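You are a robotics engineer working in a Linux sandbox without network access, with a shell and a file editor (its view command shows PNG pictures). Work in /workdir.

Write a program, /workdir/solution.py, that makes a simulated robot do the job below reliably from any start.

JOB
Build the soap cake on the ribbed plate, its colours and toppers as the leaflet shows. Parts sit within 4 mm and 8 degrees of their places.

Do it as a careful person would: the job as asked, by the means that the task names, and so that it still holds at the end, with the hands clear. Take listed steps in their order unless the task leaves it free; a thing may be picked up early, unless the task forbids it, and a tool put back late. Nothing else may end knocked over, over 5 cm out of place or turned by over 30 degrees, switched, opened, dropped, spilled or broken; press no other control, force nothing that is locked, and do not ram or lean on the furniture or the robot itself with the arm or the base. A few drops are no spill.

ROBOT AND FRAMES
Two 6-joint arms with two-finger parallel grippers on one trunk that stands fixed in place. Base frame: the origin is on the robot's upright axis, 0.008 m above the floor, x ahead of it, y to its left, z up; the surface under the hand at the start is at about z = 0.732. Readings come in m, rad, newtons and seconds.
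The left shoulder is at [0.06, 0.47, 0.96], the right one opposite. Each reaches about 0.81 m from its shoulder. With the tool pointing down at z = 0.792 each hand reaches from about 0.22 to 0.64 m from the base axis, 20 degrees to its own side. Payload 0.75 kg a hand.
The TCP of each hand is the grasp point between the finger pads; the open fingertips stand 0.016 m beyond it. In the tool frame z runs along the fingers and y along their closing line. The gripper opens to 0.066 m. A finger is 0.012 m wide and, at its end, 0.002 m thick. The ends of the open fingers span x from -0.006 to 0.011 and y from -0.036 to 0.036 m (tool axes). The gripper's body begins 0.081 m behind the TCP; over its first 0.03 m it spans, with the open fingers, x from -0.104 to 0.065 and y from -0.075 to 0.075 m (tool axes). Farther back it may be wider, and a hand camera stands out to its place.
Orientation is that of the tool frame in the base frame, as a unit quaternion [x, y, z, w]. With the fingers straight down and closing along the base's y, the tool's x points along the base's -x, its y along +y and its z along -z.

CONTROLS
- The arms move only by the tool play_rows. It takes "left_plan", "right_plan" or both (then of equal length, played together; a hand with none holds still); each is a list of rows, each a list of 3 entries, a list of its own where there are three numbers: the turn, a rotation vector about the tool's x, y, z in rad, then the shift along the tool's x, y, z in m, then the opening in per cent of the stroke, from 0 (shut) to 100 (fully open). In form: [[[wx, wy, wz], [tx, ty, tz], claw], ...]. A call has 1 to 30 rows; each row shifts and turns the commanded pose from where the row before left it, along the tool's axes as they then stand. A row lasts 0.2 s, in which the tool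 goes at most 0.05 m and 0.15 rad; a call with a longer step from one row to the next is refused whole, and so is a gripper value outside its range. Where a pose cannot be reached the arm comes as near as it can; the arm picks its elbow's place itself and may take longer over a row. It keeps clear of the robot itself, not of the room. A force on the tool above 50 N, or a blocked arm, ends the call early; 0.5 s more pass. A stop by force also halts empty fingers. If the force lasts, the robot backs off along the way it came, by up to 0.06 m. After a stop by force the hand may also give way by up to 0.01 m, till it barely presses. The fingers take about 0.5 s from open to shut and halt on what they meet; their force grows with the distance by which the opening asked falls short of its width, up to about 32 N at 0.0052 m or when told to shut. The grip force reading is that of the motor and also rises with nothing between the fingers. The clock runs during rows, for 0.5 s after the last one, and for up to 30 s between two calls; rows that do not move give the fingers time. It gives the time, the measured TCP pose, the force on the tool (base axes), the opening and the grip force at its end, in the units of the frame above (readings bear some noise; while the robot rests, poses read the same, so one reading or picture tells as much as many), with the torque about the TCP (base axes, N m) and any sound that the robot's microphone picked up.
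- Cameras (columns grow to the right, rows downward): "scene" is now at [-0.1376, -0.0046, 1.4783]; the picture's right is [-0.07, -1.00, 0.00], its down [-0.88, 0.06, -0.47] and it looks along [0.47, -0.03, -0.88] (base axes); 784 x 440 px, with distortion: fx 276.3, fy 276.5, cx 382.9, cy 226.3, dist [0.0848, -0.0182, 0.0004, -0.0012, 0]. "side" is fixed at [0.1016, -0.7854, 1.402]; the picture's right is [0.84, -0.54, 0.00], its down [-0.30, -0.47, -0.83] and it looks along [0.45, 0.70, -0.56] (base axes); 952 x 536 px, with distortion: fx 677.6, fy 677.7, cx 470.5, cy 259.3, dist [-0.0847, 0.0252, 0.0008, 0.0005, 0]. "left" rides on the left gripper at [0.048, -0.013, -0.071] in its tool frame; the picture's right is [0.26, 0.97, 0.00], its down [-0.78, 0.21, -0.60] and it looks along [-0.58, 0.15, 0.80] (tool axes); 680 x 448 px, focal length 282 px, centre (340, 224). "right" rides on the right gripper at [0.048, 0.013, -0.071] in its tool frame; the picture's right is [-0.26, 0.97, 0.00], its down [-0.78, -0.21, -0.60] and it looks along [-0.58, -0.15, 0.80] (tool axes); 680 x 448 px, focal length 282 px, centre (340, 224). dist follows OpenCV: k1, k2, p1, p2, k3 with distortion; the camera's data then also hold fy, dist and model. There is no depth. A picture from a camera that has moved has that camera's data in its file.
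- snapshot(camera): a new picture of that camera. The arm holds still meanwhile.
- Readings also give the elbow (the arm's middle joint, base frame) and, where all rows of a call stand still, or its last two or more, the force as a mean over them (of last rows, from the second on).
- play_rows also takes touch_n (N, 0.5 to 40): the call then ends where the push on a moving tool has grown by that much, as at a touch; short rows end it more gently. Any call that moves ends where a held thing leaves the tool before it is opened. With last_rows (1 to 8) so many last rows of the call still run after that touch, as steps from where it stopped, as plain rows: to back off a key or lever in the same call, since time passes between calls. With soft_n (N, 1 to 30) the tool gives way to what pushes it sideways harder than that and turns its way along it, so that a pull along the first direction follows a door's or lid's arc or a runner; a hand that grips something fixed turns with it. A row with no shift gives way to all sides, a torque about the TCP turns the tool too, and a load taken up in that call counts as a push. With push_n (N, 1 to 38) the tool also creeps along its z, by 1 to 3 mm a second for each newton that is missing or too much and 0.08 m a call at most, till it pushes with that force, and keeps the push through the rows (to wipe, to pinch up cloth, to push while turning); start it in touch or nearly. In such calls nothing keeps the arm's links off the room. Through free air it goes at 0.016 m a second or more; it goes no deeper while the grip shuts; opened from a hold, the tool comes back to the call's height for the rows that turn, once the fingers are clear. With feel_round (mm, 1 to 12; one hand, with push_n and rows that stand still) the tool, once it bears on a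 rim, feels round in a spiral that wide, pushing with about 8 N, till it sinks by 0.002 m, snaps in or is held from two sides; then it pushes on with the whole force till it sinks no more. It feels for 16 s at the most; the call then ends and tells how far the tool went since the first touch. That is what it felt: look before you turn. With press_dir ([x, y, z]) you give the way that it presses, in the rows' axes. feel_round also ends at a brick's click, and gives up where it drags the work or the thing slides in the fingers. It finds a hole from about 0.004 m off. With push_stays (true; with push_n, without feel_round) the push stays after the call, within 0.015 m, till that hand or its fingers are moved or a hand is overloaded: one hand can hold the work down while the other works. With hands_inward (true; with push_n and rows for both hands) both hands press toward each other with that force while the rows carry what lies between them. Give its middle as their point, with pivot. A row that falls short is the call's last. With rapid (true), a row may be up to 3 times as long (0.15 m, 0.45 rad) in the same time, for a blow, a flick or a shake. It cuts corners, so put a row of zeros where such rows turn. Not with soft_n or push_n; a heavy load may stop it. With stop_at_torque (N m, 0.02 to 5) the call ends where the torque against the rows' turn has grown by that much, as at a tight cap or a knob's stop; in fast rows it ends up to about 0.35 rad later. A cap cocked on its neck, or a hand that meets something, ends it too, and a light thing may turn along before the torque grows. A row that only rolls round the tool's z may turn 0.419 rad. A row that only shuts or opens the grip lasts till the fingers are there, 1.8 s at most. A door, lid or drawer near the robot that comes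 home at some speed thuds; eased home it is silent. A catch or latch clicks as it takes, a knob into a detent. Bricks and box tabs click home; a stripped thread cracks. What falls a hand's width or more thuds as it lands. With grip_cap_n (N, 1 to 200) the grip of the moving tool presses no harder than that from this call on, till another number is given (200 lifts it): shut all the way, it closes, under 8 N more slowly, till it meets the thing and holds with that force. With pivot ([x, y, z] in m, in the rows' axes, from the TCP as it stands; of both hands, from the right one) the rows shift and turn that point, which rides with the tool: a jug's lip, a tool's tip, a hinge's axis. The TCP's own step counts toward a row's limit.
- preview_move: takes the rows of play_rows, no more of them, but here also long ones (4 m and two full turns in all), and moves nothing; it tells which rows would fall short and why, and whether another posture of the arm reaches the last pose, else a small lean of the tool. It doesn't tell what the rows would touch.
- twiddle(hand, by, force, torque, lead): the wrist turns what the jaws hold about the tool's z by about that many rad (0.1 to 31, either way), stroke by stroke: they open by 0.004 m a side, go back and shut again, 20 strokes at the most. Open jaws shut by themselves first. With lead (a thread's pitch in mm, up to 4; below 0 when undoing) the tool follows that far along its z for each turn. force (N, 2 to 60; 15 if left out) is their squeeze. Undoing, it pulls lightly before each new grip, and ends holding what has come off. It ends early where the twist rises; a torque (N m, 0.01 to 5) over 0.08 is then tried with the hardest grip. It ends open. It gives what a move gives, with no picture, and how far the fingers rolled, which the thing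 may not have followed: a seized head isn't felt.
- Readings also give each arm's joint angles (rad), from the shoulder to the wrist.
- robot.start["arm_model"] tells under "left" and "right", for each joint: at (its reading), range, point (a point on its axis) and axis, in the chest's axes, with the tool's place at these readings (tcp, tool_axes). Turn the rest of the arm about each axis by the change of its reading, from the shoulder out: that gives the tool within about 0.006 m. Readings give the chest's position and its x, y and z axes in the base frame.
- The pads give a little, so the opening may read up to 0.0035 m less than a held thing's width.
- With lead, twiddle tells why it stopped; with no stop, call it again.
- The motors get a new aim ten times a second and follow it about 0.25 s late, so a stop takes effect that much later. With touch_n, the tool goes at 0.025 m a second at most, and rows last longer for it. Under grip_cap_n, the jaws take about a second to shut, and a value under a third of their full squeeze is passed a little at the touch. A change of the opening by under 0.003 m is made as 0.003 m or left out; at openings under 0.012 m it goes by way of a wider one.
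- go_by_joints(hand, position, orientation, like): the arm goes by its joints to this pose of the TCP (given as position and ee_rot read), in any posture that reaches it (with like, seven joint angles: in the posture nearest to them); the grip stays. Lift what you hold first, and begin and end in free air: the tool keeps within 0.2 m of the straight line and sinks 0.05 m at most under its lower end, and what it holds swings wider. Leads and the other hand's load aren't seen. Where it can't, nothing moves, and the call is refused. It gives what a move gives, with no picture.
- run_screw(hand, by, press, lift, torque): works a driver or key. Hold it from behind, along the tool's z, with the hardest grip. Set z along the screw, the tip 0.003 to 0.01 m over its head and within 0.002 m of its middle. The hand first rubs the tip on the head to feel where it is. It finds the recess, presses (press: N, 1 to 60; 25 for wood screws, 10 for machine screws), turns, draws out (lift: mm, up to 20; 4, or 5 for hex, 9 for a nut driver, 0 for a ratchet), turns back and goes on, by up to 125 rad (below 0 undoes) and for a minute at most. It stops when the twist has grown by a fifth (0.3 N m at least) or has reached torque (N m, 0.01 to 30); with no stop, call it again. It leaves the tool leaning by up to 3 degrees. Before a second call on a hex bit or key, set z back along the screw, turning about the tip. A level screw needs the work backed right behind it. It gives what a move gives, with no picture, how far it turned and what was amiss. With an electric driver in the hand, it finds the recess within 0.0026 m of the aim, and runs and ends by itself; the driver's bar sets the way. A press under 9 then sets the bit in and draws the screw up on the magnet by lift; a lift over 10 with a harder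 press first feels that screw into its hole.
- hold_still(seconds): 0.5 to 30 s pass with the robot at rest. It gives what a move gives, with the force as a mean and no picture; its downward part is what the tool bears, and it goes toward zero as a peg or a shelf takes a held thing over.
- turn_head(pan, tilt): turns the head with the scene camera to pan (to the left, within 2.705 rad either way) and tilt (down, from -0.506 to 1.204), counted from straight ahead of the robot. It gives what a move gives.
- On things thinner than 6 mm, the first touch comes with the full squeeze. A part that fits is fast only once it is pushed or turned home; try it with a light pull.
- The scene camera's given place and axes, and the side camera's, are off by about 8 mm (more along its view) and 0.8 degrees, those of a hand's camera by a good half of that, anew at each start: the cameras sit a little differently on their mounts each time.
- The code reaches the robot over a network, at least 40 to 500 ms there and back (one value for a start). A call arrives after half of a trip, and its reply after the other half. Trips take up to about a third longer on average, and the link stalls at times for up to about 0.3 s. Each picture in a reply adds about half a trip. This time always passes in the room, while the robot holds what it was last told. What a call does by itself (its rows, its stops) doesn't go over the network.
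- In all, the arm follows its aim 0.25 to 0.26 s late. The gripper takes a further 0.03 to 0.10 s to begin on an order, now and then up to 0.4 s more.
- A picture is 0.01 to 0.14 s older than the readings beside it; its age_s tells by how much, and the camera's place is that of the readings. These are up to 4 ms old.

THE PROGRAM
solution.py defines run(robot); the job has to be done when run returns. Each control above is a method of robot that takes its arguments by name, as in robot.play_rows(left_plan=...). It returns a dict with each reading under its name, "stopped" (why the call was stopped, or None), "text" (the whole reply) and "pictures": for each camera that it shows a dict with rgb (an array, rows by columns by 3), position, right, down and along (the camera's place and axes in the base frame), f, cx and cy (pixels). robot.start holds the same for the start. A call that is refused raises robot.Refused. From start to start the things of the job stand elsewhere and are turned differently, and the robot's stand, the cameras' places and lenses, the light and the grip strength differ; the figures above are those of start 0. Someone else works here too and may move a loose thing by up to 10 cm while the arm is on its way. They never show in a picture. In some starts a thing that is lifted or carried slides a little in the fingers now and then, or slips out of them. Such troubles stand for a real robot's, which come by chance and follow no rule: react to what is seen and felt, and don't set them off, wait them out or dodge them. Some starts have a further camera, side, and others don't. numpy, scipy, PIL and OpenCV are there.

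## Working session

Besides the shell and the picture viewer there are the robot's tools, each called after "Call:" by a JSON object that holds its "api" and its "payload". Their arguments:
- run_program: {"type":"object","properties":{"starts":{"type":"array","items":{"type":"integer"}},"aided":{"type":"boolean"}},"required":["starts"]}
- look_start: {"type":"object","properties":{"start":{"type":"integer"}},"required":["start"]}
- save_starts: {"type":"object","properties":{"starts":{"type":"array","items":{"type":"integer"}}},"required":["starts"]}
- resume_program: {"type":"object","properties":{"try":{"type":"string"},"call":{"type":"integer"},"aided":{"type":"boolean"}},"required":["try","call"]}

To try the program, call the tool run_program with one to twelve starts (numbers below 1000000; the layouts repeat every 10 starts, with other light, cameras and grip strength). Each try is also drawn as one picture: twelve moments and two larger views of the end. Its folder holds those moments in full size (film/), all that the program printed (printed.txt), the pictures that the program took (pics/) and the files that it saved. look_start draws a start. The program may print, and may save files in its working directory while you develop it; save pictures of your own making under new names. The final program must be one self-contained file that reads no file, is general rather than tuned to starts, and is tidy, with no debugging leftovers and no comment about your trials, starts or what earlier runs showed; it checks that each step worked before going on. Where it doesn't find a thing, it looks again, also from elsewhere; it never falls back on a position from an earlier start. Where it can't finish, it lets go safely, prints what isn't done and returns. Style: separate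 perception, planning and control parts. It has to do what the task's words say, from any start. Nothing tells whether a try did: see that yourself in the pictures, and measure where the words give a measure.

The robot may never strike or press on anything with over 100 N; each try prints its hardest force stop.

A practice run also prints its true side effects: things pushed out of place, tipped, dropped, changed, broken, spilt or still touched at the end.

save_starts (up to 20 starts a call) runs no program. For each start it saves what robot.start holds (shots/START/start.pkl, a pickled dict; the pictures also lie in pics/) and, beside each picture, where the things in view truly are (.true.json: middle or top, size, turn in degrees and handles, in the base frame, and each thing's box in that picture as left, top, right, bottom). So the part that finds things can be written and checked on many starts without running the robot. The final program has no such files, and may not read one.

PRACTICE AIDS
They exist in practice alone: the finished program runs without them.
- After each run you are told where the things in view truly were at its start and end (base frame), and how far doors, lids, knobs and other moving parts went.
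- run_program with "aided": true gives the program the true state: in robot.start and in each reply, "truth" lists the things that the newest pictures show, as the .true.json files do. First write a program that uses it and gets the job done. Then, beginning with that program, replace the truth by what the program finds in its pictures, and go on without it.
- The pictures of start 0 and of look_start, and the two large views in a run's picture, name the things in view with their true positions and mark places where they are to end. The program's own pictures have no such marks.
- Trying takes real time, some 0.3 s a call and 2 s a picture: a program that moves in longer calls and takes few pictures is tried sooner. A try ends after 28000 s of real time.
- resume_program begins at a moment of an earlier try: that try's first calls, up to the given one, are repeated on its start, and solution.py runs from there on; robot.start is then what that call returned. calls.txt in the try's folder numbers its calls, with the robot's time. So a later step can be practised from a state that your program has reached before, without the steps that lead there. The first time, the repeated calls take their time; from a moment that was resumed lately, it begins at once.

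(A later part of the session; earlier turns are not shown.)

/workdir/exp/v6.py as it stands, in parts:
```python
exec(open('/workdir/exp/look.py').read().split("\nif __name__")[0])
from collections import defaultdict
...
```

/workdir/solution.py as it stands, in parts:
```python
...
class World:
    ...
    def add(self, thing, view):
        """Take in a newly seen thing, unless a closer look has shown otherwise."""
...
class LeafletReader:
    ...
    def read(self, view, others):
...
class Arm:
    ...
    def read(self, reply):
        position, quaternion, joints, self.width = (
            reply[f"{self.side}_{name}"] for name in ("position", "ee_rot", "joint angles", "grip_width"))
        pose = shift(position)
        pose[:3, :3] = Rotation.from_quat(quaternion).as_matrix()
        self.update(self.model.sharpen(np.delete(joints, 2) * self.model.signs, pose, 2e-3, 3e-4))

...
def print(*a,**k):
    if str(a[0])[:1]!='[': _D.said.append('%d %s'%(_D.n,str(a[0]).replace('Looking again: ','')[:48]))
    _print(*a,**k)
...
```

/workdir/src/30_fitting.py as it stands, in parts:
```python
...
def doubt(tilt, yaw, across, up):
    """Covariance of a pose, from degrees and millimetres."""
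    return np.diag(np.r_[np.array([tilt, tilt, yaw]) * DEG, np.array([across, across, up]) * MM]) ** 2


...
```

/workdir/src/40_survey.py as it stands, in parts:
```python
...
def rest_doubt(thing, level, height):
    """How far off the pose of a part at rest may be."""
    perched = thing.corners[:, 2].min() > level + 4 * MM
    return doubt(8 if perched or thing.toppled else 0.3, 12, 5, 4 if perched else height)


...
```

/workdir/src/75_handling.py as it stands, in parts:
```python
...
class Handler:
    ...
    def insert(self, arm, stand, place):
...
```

View /workdir/view/a.png

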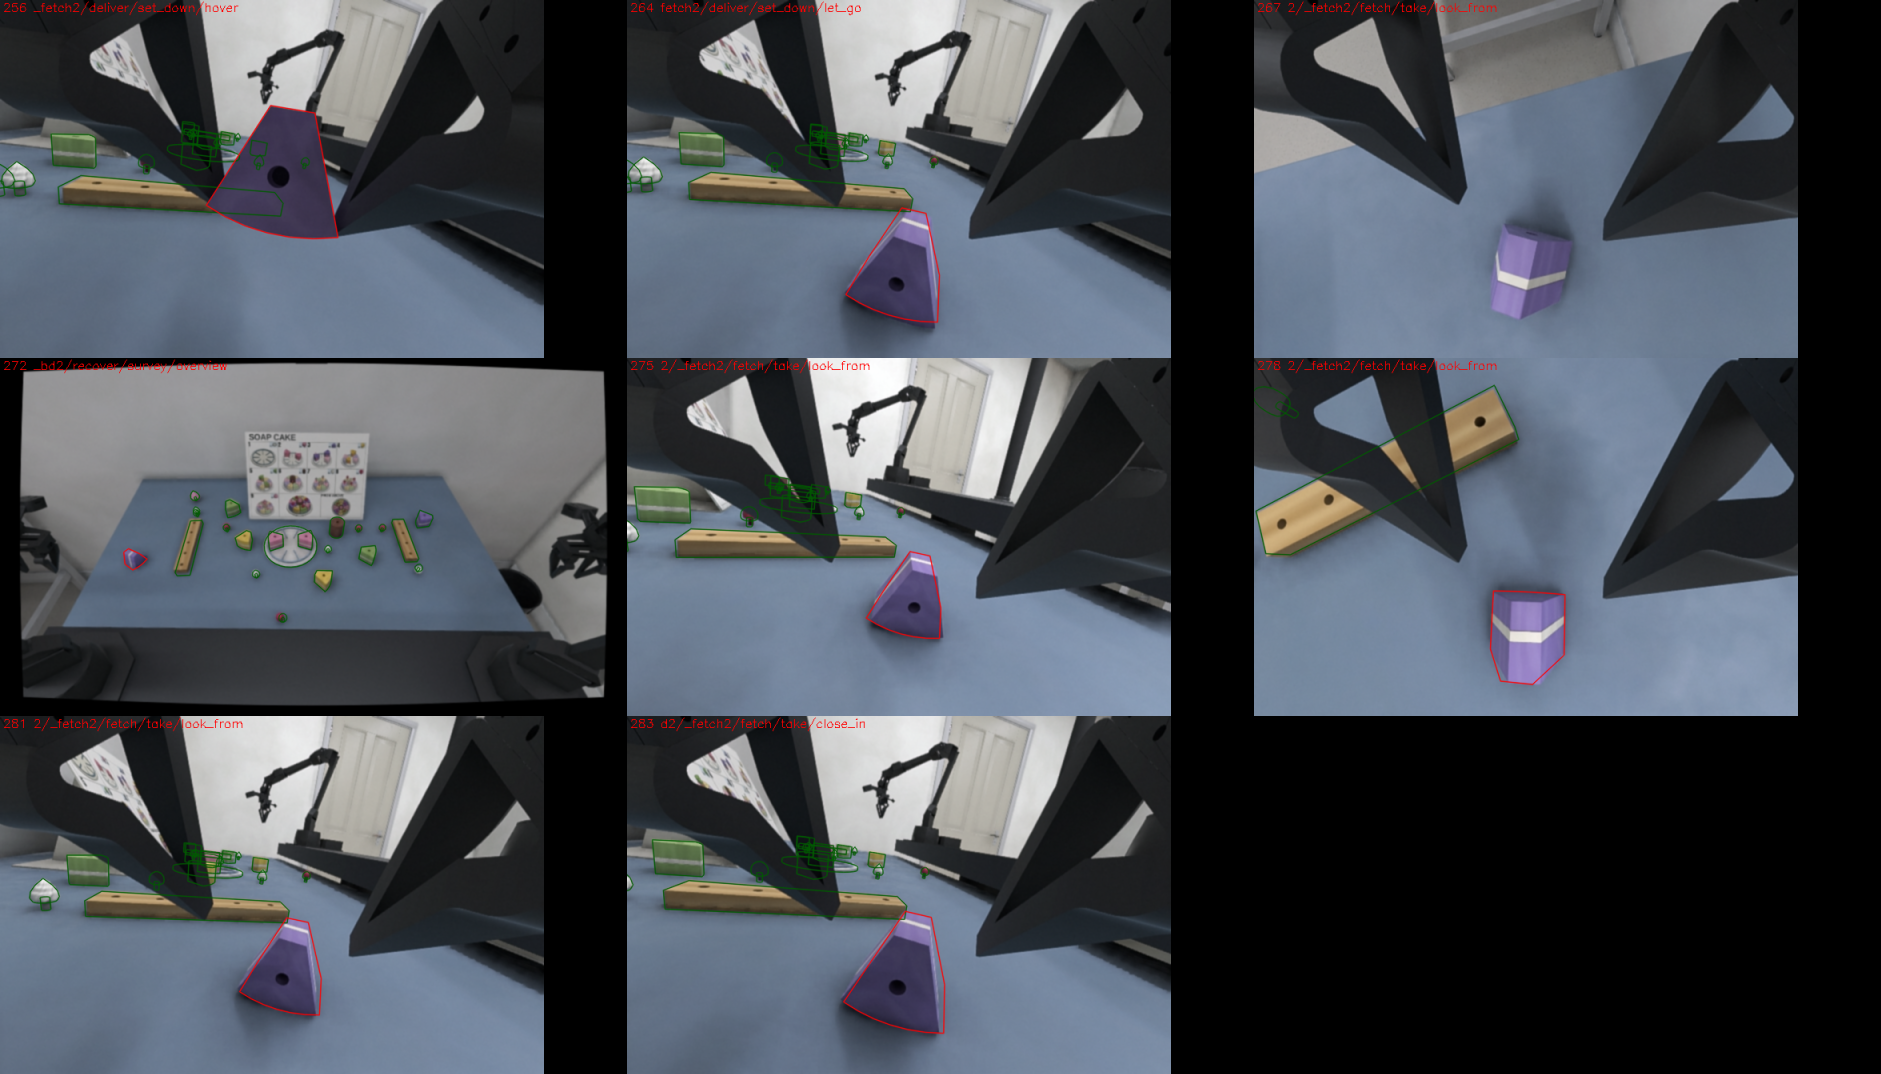

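```bash
cd /workdir && python3 - <<'E'
import sys; sys.path.insert(0,'/workdir/exp'); from ed import *
sub('40',"""    return doubt(8 if perched or thing.toppled else 0.3, 12""","""    lying = thing.toppled or abs(thing.pose[2, 2]) < 0.5
    return doubt(8 if perched or lying else 0.3, 12""")
E
sed -n '1,/^class Solid/p' src/00_geometry.py; cat src/10_armmodel.py src/35_calibration.py src/45_leaflet.py
```

```text
"""Build the soap cake that the leaflet shows, with two arms and their hand cameras.

The file has five parts: models (geometry, arms, things), perception, planning,
control, and the job itself. Poses are 4x4 matrices; units are metres and radians.
"""
from collections import Counter
from contextlib import contextmanager, suppress
from copy import copy
from dataclasses import dataclass, replace
from functools import cache, cached_property
from itertools import compress, islice, product

import cv2
import numpy as np
from scipy.optimize import least_squares, linear_sum_assignment
from scipy.spatial import ConvexHull
from scipy.spatial.transform import Rotation
from scipy.stats import siegelslopes


class Trouble(Exception):
    """A step did not work out; the job takes a new look and tries again."""


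class Blocked(Trouble):
    """There is no way to bring a part to a place."""


# =============================================================================
# Models: geometry
# =============================================================================

MM = 1e-3
DEG = np.pi / 180
X, Y, Z = np.eye(3)


def turn(axis, angle):
    """Pose(s) turned about axis 0, 1 or 2."""
    angle = np.asarray(angle, float)
    pose = np.tile(np.eye(4), angle.shape + (1, 1))
    a, b = (axis + 1) % 3, (axis + 2) % 3
    pose[..., a, a] = pose[..., b, b] = np.cos(angle)
    pose[..., b, a] = np.sin(angle)
    pose[..., a, b] = -pose[..., b, a]
    return pose


def shift(vector):
    vector = np.asarray(vector, float)
    pose = np.tile(np.eye(4), vector.shape[:-1] + (1, 1))
    pose[..., :3, 3] = vector
    return pose


def twist(six):
    """Pose from a rotation vector and a translation."""
    pose = shift(six[3:])
    pose[:3, :3] = cv2.Rodrigues(np.array(six[:3], float))[0]
    return pose


def untwist(pose):
    return np.r_[Rotation.from_matrix(pose[:3, :3]).as_rotvec(), pose[:3, 3]]


def swing(start, end):
    """The least turn that takes one direction into another."""
    axis = np.cross(start, end)
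    return twist(np.r_[unit(axis) * np.arctan2(length(axis), start @ end), 0, 0, 0])


def about(point, move):
    """The same move, made about `point` instead of the origin."""
    return shift(point) @ move @ shift(-np.asarray(point))


def inv(pose):
    return np.linalg.inv(pose)


def carry(pose, points):
    """Points of a pose's frame, in the frame that the pose is given in."""
    return points @ pose[:3, :3].T + pose[:3, 3]


def length(vectors):
    return np.linalg.norm(vectors, axis=-1)


def unit(vectors):
    return vectors / (length(vectors)[..., None] + 1e-12)


def wrap(angle, period=2 * np.pi):
    return (angle + period / 2) % period - period / 2


def heading(vector):
    return np.arctan2(vector[..., 1], vector[..., 0])


def tilt_of(pose):
    return np.arccos(np.clip(pose[..., 2, 2], -1, 1))


def ring(count, phase=0.0):
    angle = (np.arange(count) + phase) * 2 * np.pi / count
    return np.column_stack([np.cos(angle), np.sin(angle), np.zeros(count)])


class Solid:
# =============================================================================
# Models: the arms
# =============================================================================

UPPER_ARM = np.array([0.05971, 0, 0.29991])
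FOREARM = 0.29993
HAND = 0.19995
STROKE = 0.066
JOINT_MIN = np.array([-2.2, -1.0, 0.36, -2.95, 0.09, -2.98])
JOINT_MAX = np.array([2.2, 1.2205, 2.85, 2.95, 2.12, 2.98])
PAD = np.array([3.5, 0, 15.5]) * MM     # midway between the fingertips, tool frame
CAMERA_AXES = [[-0.256, 0.96668, -0.00043], [-0.77485, -0.20547, -0.59782],
               [-0.57799, -0.1527, 0.80163]]
CAMERA_PLACE = [0.04895, 0.01272, -0.07177]
LINK_MASSES = [(1, 0.79, UPPER_ARM * 0.7), (2, 0.73, 0.19 * X), (4, 0.115, 0.047 * X),
               (5, 0.62, np.array([0.105, 0, 0.015]))]

# What calibration finds for an arm, and how large each error is expected to be.
OFFSET, SAG, MOUNT, BASE = (slice(i, i + 6) for i in range(0, 24, 6))
TIPS = slice(24, 27)
ERROR_SPREAD = np.r_[0.02, 0.02, 0.02, 0.05, 0.05, 0.05,
                     1e-6, 0.002, 0.004, 0.01, 0.01, 0.1,
                     [0.008] * 3, [0.005] * 3, [0.007] * 3, [0.005] * 3, [0.001] * 3]


def finger_solids(width):
    """Blade and root of both fingers, in the tool frame."""
    blade = np.array([*product((-1.5, 8.5), (0, 1.8), [15.5]),
                      *product((-23.4, 20.6), (6.2, 28), [-45])]) * MM
    root = np.array([*product((-16, 17), (8, 28), [-25]), *product((-28, 28), (8, 40), [-40]),
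                     *product((-28, 28), (8, 40), [-70])]) * MM
    return [Solid((part + width / 2 * Y) * [1, side, 1])
            for side in (1, -1) for part in (blade, root)]


def tool_pose(tip, bearing, lean, roll=0.0):
    """Tool with its fingertips at `tip`, the fingers leaning toward `bearing`."""
    return shift(tip) @ turn(2, bearing) @ turn(1, np.pi - lean) @ turn(2, roll) @ shift(-PAD)


class ArmModel:
    """One arm's kinematics, both as its motors read it and as it truly is."""

    def __init__(self, side, start):
        self.side = side
        self.outward = 1 if side == "left" else -1
        self.signs = np.array([-1, 1, 1, -1, 1, -1]) if side == "left" else np.ones(6)
        self.shoulder = np.add(start["arm_model"][side]["point"][1], [0, 0, 0.9604])
        self.mount = shift(CAMERA_PLACE)
        self.mount[:3, :3] = Rotation.from_matrix(np.transpose(CAMERA_AXES)).as_matrix()
        if side == "left":
            self.mount = np.diag([1, -1, 1, 1]) @ self.mount @ np.diag([-1, 1, 1, 1])
        self.errors = np.zeros(len(ERROR_SPREAD))

    def links(self, q):
        """Frames of the six links, and of the tool."""
        steps = (shift(self.shoulder) @ turn(2, q[0]), turn(1, q[1]),
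                 shift(UPPER_ARM) @ turn(1, q[2] - np.pi / 2), shift(FOREARM * X) @ turn(0, q[3]),
                 turn(1, q[4]), turn(0, q[5]), shift(HAND * X) @ turn(1, np.pi / 2))
        frames = [steps[0]]
        for step in steps[1:]:
            frames.append(frames[-1] @ step)
        return np.array(frames)

    @staticmethod
    def _axes(frames):
        return frames[np.arange(6), :3, [2, 1, 1, 0, 1, 0]], frames[:6, :3, 3]

    def nominal(self, q):
        return self.links(q)[-1]

    def jacobian(self, q, point=(0, 0, 0)):
        """Turn and shift, per joint, of a point of the tool frame."""
        frames = self.links(q)
        axes, pivots = self._axes(frames)
        return np.vstack([axes.T, np.cross(axes, carry(frames[-1], np.array(point)) - pivots).T])

    def gravity(self, q):
        """Torque of the arm's own weight on each joint."""
        frames = self.links(q)
        axes, pivots = self._axes(frames)
        torque = np.zeros(6)
        for link, mass, place in LINK_MASSES:
            lever = carry(frames[link], place) - pivots
            moment = axes[:, 1] * lever[:, 0] - axes[:, 0] * lever[:, 1]
            torque[:link + 1] += 9.81 * mass * moment[:link + 1]
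        return torque

    def _flange(self, q, errors, torque=None):
        torque = self.gravity(q) if torque is None else torque
        base = about(self.shoulder, twist(errors[BASE]))
        return base @ self.nominal(q + errors[OFFSET] + errors[SAG] * torque)

    def tool(self, q):
        return self._flange(q, self.errors) @ shift(self.errors[TIPS])

    def camera(self, q, errors=None, torque=None):
        errors = self.errors if errors is None else errors
        return self._flange(q, errors, torque) @ self.mount @ twist(errors[MOUNT])

    def camera_in_tool(self, errors=None):
        errors = self.errors if errors is None else errors
        return shift(-errors[TIPS]) @ self.mount @ twist(errors[MOUNT])

    def postures(self, tools):
        """Motor angles for many true tool poses at once; NaN for those out of reach."""
        tools = inv(twist(self.errors[BASE])) @ shift(-self.shoulder) @ tools
        wrist = (tools @ shift(-self.errors[TIPS] - HAND * Z))[..., :3, 3]
        reach, upper = length(wrist), length(UPPER_ARM)
        slope = np.arctan2(length(wrist[..., :2]), wrist[..., 2])
        with np.errstate(invalid="ignore"):
            above = np.arccos((upper ** 2 + reach ** 2 - FOREARM ** 2) / (2 * upper * reach))
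            below = np.arccos((FOREARM ** 2 + reach ** 2 - upper ** 2) / (2 * FOREARM * reach))
        waist = heading(wrist)
        shoulder = slope - above - np.arctan2(UPPER_ARM[0], UPPER_ARM[2])
        elbow = slope + below - shoulder
        m = turn(1, np.pi / 2 - shoulder - elbow) @ turn(2, -waist) @ tools @ turn(1, -np.pi / 2)
        q = np.stack([waist, shoulder, elbow, np.arctan2(m[..., 1, 0], -m[..., 2, 0]),
                      np.arccos(m[..., 0, 0].clip(-1, 1)), np.arctan2(m[..., 0, 1], m[..., 0, 2])], -1)
        usual_torque = np.array([0, 7, 3.5, 0, 0.3, 0])
        return q - self.errors[OFFSET] - self.errors[SAG] * usual_torque

    def solve(self, tool, near, point=PAD):
        """Motor angles close to `near` that put `point` of the tool exactly in place.

        The orientation gives way where the arm is stretched or the wrist is straight.
        """
        q = np.array(near, float)
        weight = np.r_[[0.05] * 3, [1] * 3]
        free = np.ones(6)
        for _ in range(12):
            now = self.tool(q)
            miss = np.r_[now[:3, :3] @ untwist(inv(now) @ tool)[:3],
                         carry(tool, point) - carry(now, point)] * weight
            rates = self.jacobian(q, point) * weight[:, None] * free
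            step = np.linalg.solve(rates.T @ rates + 2e-6 * np.eye(6),
                                   rates.T @ miss + 2e-6 * (near - q) * free)
            q += step / max(1, np.abs(step).max() / 0.2)
            free *= (q >= JOINT_MIN) & (q <= JOINT_MAX)
            q = np.clip(q, JOINT_MIN, JOINT_MAX)
            if np.abs(step).max() < 1e-4:
                break
        return q

    def sharpen(self, q, pose, turn_noise, place_noise):
        """Blend coarse joint readings with a finer reading of the tool's pose."""
        now = self.nominal(q)
        weight = 1 / np.r_[[turn_noise] * 3, [place_noise] * 3]
        miss = np.r_[now[:3, :3] @ untwist(inv(now) @ pose)[:3], pose[:3, 3] - now[:3, 3]]
        rates = self.jacobian(q) * weight[:, None]
        return q + np.linalg.solve(rates.T @ rates + np.eye(6) / 0.0015 ** 2,
                                   rates.T @ (miss * weight))


# =============================================================================
# Perception: where the hands truly are
# =============================================================================

@dataclass
class Sighting:
    """The plate, or the hand's own fingers, as a hand camera saw it in one posture."""
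    model: ArmModel
    q: np.ndarray
    view: View
    thing: Thing
    doubt: np.ndarray

    def __post_init__(self):
        self.in_camera = inv(self.view.pose) @ self.thing.pose
        self.weight = np.linalg.cholesky(inv(self.doubt)).T
        self.torque = self.model.gravity(self.q)


def plate_evidence(view, plate):
    rib = int(6 * MM * view.f / length(plate.centre - view.eye)) + 1
    white = cv2.morphologyEx(view.labels["white"].astype(np.float32), cv2.MORPH_CLOSE, None,
                             iterations=rib)
    return white - (1 - white) * view.labels["table"]


def sight_plate(model, q, view, plate):
    """Find the plate in a picture whose camera may be turned by some degrees."""
    evidence, tries = plate_evidence(view, plate), []
    for farther in (0, -0.07, 0.07):
        thing = Thing(plate.shape, "white", shift((plate.centre - view.eye) * farther) @ plate.pose)
        for reach in (55, 15):
            ray = view.rays(slide(view, thing, evidence, reach)[0])
            thing.pose = about(view.eye, swing(thing.centre - view.eye, ray)) @ thing.pose
        fit([view], [thing], [], doubt(3, 8, 10, 10), 12)
        tries.append((fit([view], [thing], [], doubt(8, 8, 30, 30), 5), thing))
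    result, thing = max(tries, key=lambda pair: pair[0].count)
    if result.good and result.count > 150:
        return Sighting(model, q, view, thing, result.doubt + doubt(0.1, 0.1, 0.4, 0.4))
    return None


def sight_fingers(model, q, view):
    shape = view.fingers.pop().shape
    view.pose = model.camera(q)
    thing = Thing(shape, "white", model.tool(q))
    result = fit([view], [thing], [], doubt(0.4, 0.8, 2, 2), 10)
    if result.good:
        return Sighting(model, q, view, thing, result.doubt + doubt(0.2, 0.2, 0.15, 0.3))
    return None


def calibrate(models, sightings, plate_pose):
    """Set the arms' errors; give the plate's pose, the kit's scale and each sighting's misfit."""
    first_guess = np.r_[plate_pose[:3, 3], heading(plate_pose[:, 0]), 1]

    def unpack(x):
        *place, yaw, scale = first_guess + x[:5] * [0.05, 0.05, 0.03, 0.3, 0.08]
        errors = dict(zip(models, x[5:].reshape(len(models), -1) * ERROR_SPREAD))
        return shift(place) @ turn(2, yaw), scale, errors

    def misfits(x):
        plate, scale, errors = unpack(x)
        seen, wanted = [], []
        for sighting in sightings:
            model, relative = sighting.model, sighting.in_camera.copy()
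            if sighting.thing.shape.name == "plate":
                relative[:3, 3] *= scale
                seen.append(model.camera(sighting.q, errors[model], sighting.torque) @ relative)
                wanted.append(plate)
            else:
                seen.append(sighting.thing.pose @ model.camera_in_tool(errors[model]) @ relative)
                wanted.append(sighting.thing.pose)
        seen, wanted = np.array(seen), np.array(wanted)
        turns = Rotation.from_matrix((seen @ inv(wanted))[:, :3, :3]).as_rotvec()
        misses = np.hstack([turns, (seen - wanted)[:, :3, 3]])
        return np.array([sighting.weight @ miss for sighting, miss in zip(sightings, misses)])

    x, trust = np.zeros(5 + len(models) * len(ERROR_SPREAD)), 1
    for _ in range(3):
        x = least_squares(lambda x: np.r_[(misfits(x) * trust).ravel(), x], x, method="lm",
                          ftol=1e-3).x
        trust = 1 / np.hypot(1, length(misfits(x))[:, None] / 5)
    plate, scale, errors = unpack(x)
    for model in models:
        model.errors = errors[model]
    return plate, scale, length(misfits(x))


def aim_error(view, seen, true, factor):
    """Correction of a camera's pose, from a point that truly lies `factor` times as far as seen."""
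    seen, true = carry(inv(view.pose), np.array([seen, true]))
    return shift(true) @ swing(seen, true) @ shift(-seen * factor)


# =============================================================================
# Perception: reading the leaflet
# =============================================================================

def likest_colour(tints, choices):
    return min(choices, key=lambda colour: np.percentile(unlikeness(tints, *COLOURS[colour]), 25))


def icon_tint(rgb):
    """The tint of a step's icon, from a patch of the sheet that has it somewhere."""
    tints = tint_of(rgb[rgb.max(-1) > 0.3 * np.median(rgb)])
    inked = tints[(abs(tints) > 0.17) & (unlikeness(tints, 205, 0, 1) > 0.1)]
    return np.median(inked.real) + 1j * np.median(inked.imag) if len(inked) > 25 else 0j


def top_view_places(rgb, grid, shown):
    """The wedges and their toppers, from a patch that has the top view; None if it is covered."""
    tints, ink = tint_of(rgb), shown * (1 - rgb.min(-1) / np.percentile(rgb.min(-1), 90))
    disc = length(grid) < TOP_VIEW_RADIUS * 1.05
    cover = cv2.filter2D(ink, -1, disc / disc.sum(), borderType=cv2.BORDER_CONSTANT)
    right, up = np.moveaxis(grid - grid.reshape(-1, 2)[cover.argmax()], -1, 0) / TOP_VIEW_RADIUS
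    soaps = [colour for colour, names in PARTS.items() if "wedge" in names]
    places = []
    for slot in range(8):
        spot = (up - 1j * right) * np.exp(-1j * slot * np.pi / 4)
        topper = abs(spot - 0.7) < 0.1
        wedge = (abs(np.angle(spot)) < 0.3) & (abs(abs(spot) - 0.7) < 0.27) & (abs(spot - 0.7) > 0.2)
        if cover.max() < 0.35 or (topper & shown).sum() < 25:
            return None
        body = likest_colour(tints[wedge & shown], soaps)
        redder = tints[topper].real.mean() > max(tints[wedge & shown].real.mean(), 0.15)
        top = "red" if redder else "white"
        places += [Place(body, "wedge", slot), Place(top, PARTS[top][0], slot)]
    return places


class LeafletReader:
    """Collects, from one picture or several, the steps' icons and the view from above."""

    def __init__(self, leaflet):
        self.leaflet = leaflet
        panels = [np.array([x, y]) for y in PANEL_ROWS[:3] for x in PANEL_COLUMNS[1:]]
        self.unread = {step: (panel - ICON_INSET, 0.04) for step, panel in enumerate(panels[1:9])}
        self.unread["top view"] = TOP_VIEW, 0.12
        self.icons, self.places = {}, None

    def points(self, spots):
        return carry(self.leaflet.pose, on_sheet(spots, np.ptp(self.leaflet.shape.corners[:, 1])))

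    def targets(self):
        """Points round all that is still to be read."""
        return self.points(np.vstack([middle + half * ring(6)[:, :2]
                                      for middle, half in self.unread.values()]))

    def read(self, view, others):
        guesses = [(about(self.leaflet.centre, turn(2, yaw * DEG) @ shift([x * MM, y * MM, 0])), 1)
                   for yaw, x, y in product((0, -2, 2), (0, -10, 10), (0, -12, 12))]
        best_fit([view], [self.leaflet], others, guesses, doubt(1, 1, 8, 2), 8, enough=0.45)
        for item, (middle, half) in list(self.unread.items()):
            grid = np.stack(np.meshgrid(*[np.arange(-half, half, 0.002)] * 2), -1)
            points = self.points(middle + grid)
            shown, rgb = view.shows(points, others, 3 * MM), view.sample(view.project(points))
            if shown.mean() < (0.75 if item == "top view" else 0.9):
                continue
            level = rgb[shown].sum(1)
            rgb = rgb * 200 / np.median(rgb[shown][level >= np.percentile(level, 60)], axis=0)
            if item == "top view":
                self.places = top_view_places(rgb, grid, shown)
            else:
                self.icons[item] = icon_tint(rgb[shown])
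            if item in self.icons or self.places:
                del self.unread[item]

    def steps(self):
        """The places that each step fills; None unless icons and top view agree and make sense."""
        places = [*self.places, Place("brown", "core", None), Place("pink", "rose", None)]
        kinds = list(dict.fromkeys(place.kind for place in places))
        tints = np.array([self.icons[step] for step in sorted(self.icons)])
        unlike = np.transpose([unlikeness(tints, *COLOURS[colour]) for colour, _ in kinds])
        icons, matches = linear_sum_assignment(unlike ** 2)
        if len(kinds) != len(tints) or unlike[icons, matches].max() > 0.2:
            return None
        steps = []
        for match in matches:       # of two steps of one colour, the wedges come first
            kind = next(place.kind for place in places if place.colour == kinds[match][0])
            steps.append([place for place in places if place.kind == kind])
            places = [place for place in places if place.kind != kind]
        order = [(place.slot, place.name in HEADS) for step in steps for place in step]
        return steps if all((slot, False) in order[:n + 1] for n, (slot, _) in enumerate(order)) else None
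```

```bash
cd /workdir && cat build.sh && ls src exp && wc -l src/*.py && cat exp/mocks.sh
```

```text
#!/bin/sh
# usage: ./build.sh [extra.py ...]   extras are appended (development only)
cd /workdir && cat src/*.py "$@" | python3 -c "import sys;sys.stdout.write(sys.stdin.read().rstrip()+'\n')" > solution.py && python3 -m py_compile solution.py && wc -l solution.py
exp:
a2.py
a3.py
a4.py
a5.py
a6.py
a7.py
a8.py
base.py
cal.pkl
dev.py
e1.py
e2.py
e3.py
e4.py
e5.py
ed.py
ev.sh
f1.py
f2.py
f3.py
f4.py
f5.py
f6.py
f7.py
f8.py
g1.py
h1.py
h2.py
h3.py
h4.py
h5.py
h6.py
i1.py
i2.py
j1.py
j2.py
j3.py
j4.py
j5.py
k1.py
k2.py
k3.py
k4.py
k5.py
k6.py
k7.py
lay0.pkl
lay1.pkl
lay2.pkl
lay3.pkl
lay4.pkl
lay5.pkl
lay6.pkl
lay7.pkl
lay8.pkl
lay9.pkl
lib.py
look.py
m1.py
m2.py
mock.py
mocks.sh
mont.py
patch.py
plan.py
plans.sh
pr.sh
s1.py
s2.py
s3.py
s4.py
s5.py
s6.py
s7.py
s8.py
s9.py
scene0.pkl
scene3.pkl
scene7.pkl
spot.py
t1.py
t2.py
t3.py
t4.py
t5.py
t6.py
t7.py
t8.py
tex.png
tr.py
u1.py
v1.py
v2.py
v2.sh
v3.py
v4.py
v4.sh
v5.py
v6.py
views.pkl
vis0.py
x1.py
x2.py
x3.py
x5.py
x6.py
x_reach.py

src:
00_geometry.py
10_armmodel.py
20_shapes.py
30_fitting.py
35_calibration.py
40_survey.py
45_leaflet.py
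50_planning.py
60_control.py
70_scouting.py
75_handling.py
80_job.py
   151 src/00_geometry.py
   154 src/10_armmodel.py
   316 src/20_shapes.py
   277 src/30_fitting.py
    95 src/35_calibration.py
   414 src/40_survey.py
    91 src/45_leaflet.py
   567 src/50_planning.py
   182 src/60_control.py
   147 src/70_scouting.py
   247 src/75_handling.py
   124 src/80_job.py
  2765 total
#!/bin/sh
# usage: exp/mocks.sh A,B C,D [drop] [move]
cd /workdir; a=$1; b=$2; shift 2
(timeout 560 python3 exp/mock.py $a "$@" > /tmp/a.txt 2>&1 & timeout 560 python3 exp/mock.py $b "$@" > /tmp/b.txt 2>&1; wait)
cat /tmp/a.txt /tmp/b.txt | grep -E -v "align|inhand True|cake \[|JUDGE.*True|TAKE|plan [lr]|put |grip|steps|calib|stock|survey|is built" | cut -c1-170 | uniq -w 14 | head -90
```

```bash
cd /workdir && ./build.sh && python3 - <<'E'
import ast,re
s=open('solution.py').read()
t=ast.parse(s)
names=[]
for n in ast.walk(t):
    if isinstance(n,(ast.FunctionDef,ast.ClassDef)): names.append(n.name)
for n in t.body:
    if isinstance(n,ast.Assign):
        for x in n.targets:
            for y in ast.walk(x):
                if isinstance(y,ast.Name): names.append(y.id)
    if isinstance(n,(ast.Import,ast.ImportFrom)):
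        for a in n.names: names.append((a.asname or a.name).split('.')[0])
for n in set(names):
    if len(re.findall(r'\b'+re.escape(n)+r'\b',s))<2: print('unused',n)
# attributes set but never read
st={};ld=set()
for n in ast.walk(t):
    if isinstance(n,ast.Attribute):
        if isinstance(n.ctx,ast.Store): st[n.attr]=n.lineno
        else: ld.add(n.attr)
print([ (k,v) for k,v in st.items() if k not in ld])
# unused locals / args
for f in ast.walk(t):
    if isinstance(f,ast.FunctionDef):
        st=set(a.arg for a in f.args.args); ld=set()
        for n in ast.walk(f):
            if isinstance(n,ast.Name):
                (st if isinstance(n.ctx,ast.Store) else ld).add(n.id)
        u=[x for x in st-ld if x not in('_','self')]
        if u: print(f.name,f.lineno,u)
print(max(len(l) for l in s.splitlines()))
print([l for l in s.splitlines() if 'print(' in l or 'open(' in l])
E
exp/mocks.sh 1 7
```

```text
2763 solution.py
unused __str__
[]
111
['                print(f"Looking again: {trouble}.")', '            print("The cake is built.")', '            print(f"Stopping: {trouble}. Not done: {\', \'.join(undone) or \'the whole cake\'}.")']
[663] cpu 125
== start 1 seated 18 calls 664 snaps 186 139
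[676] cpu 144
== start 7 seated 18 calls 677 snaps 193 163
```

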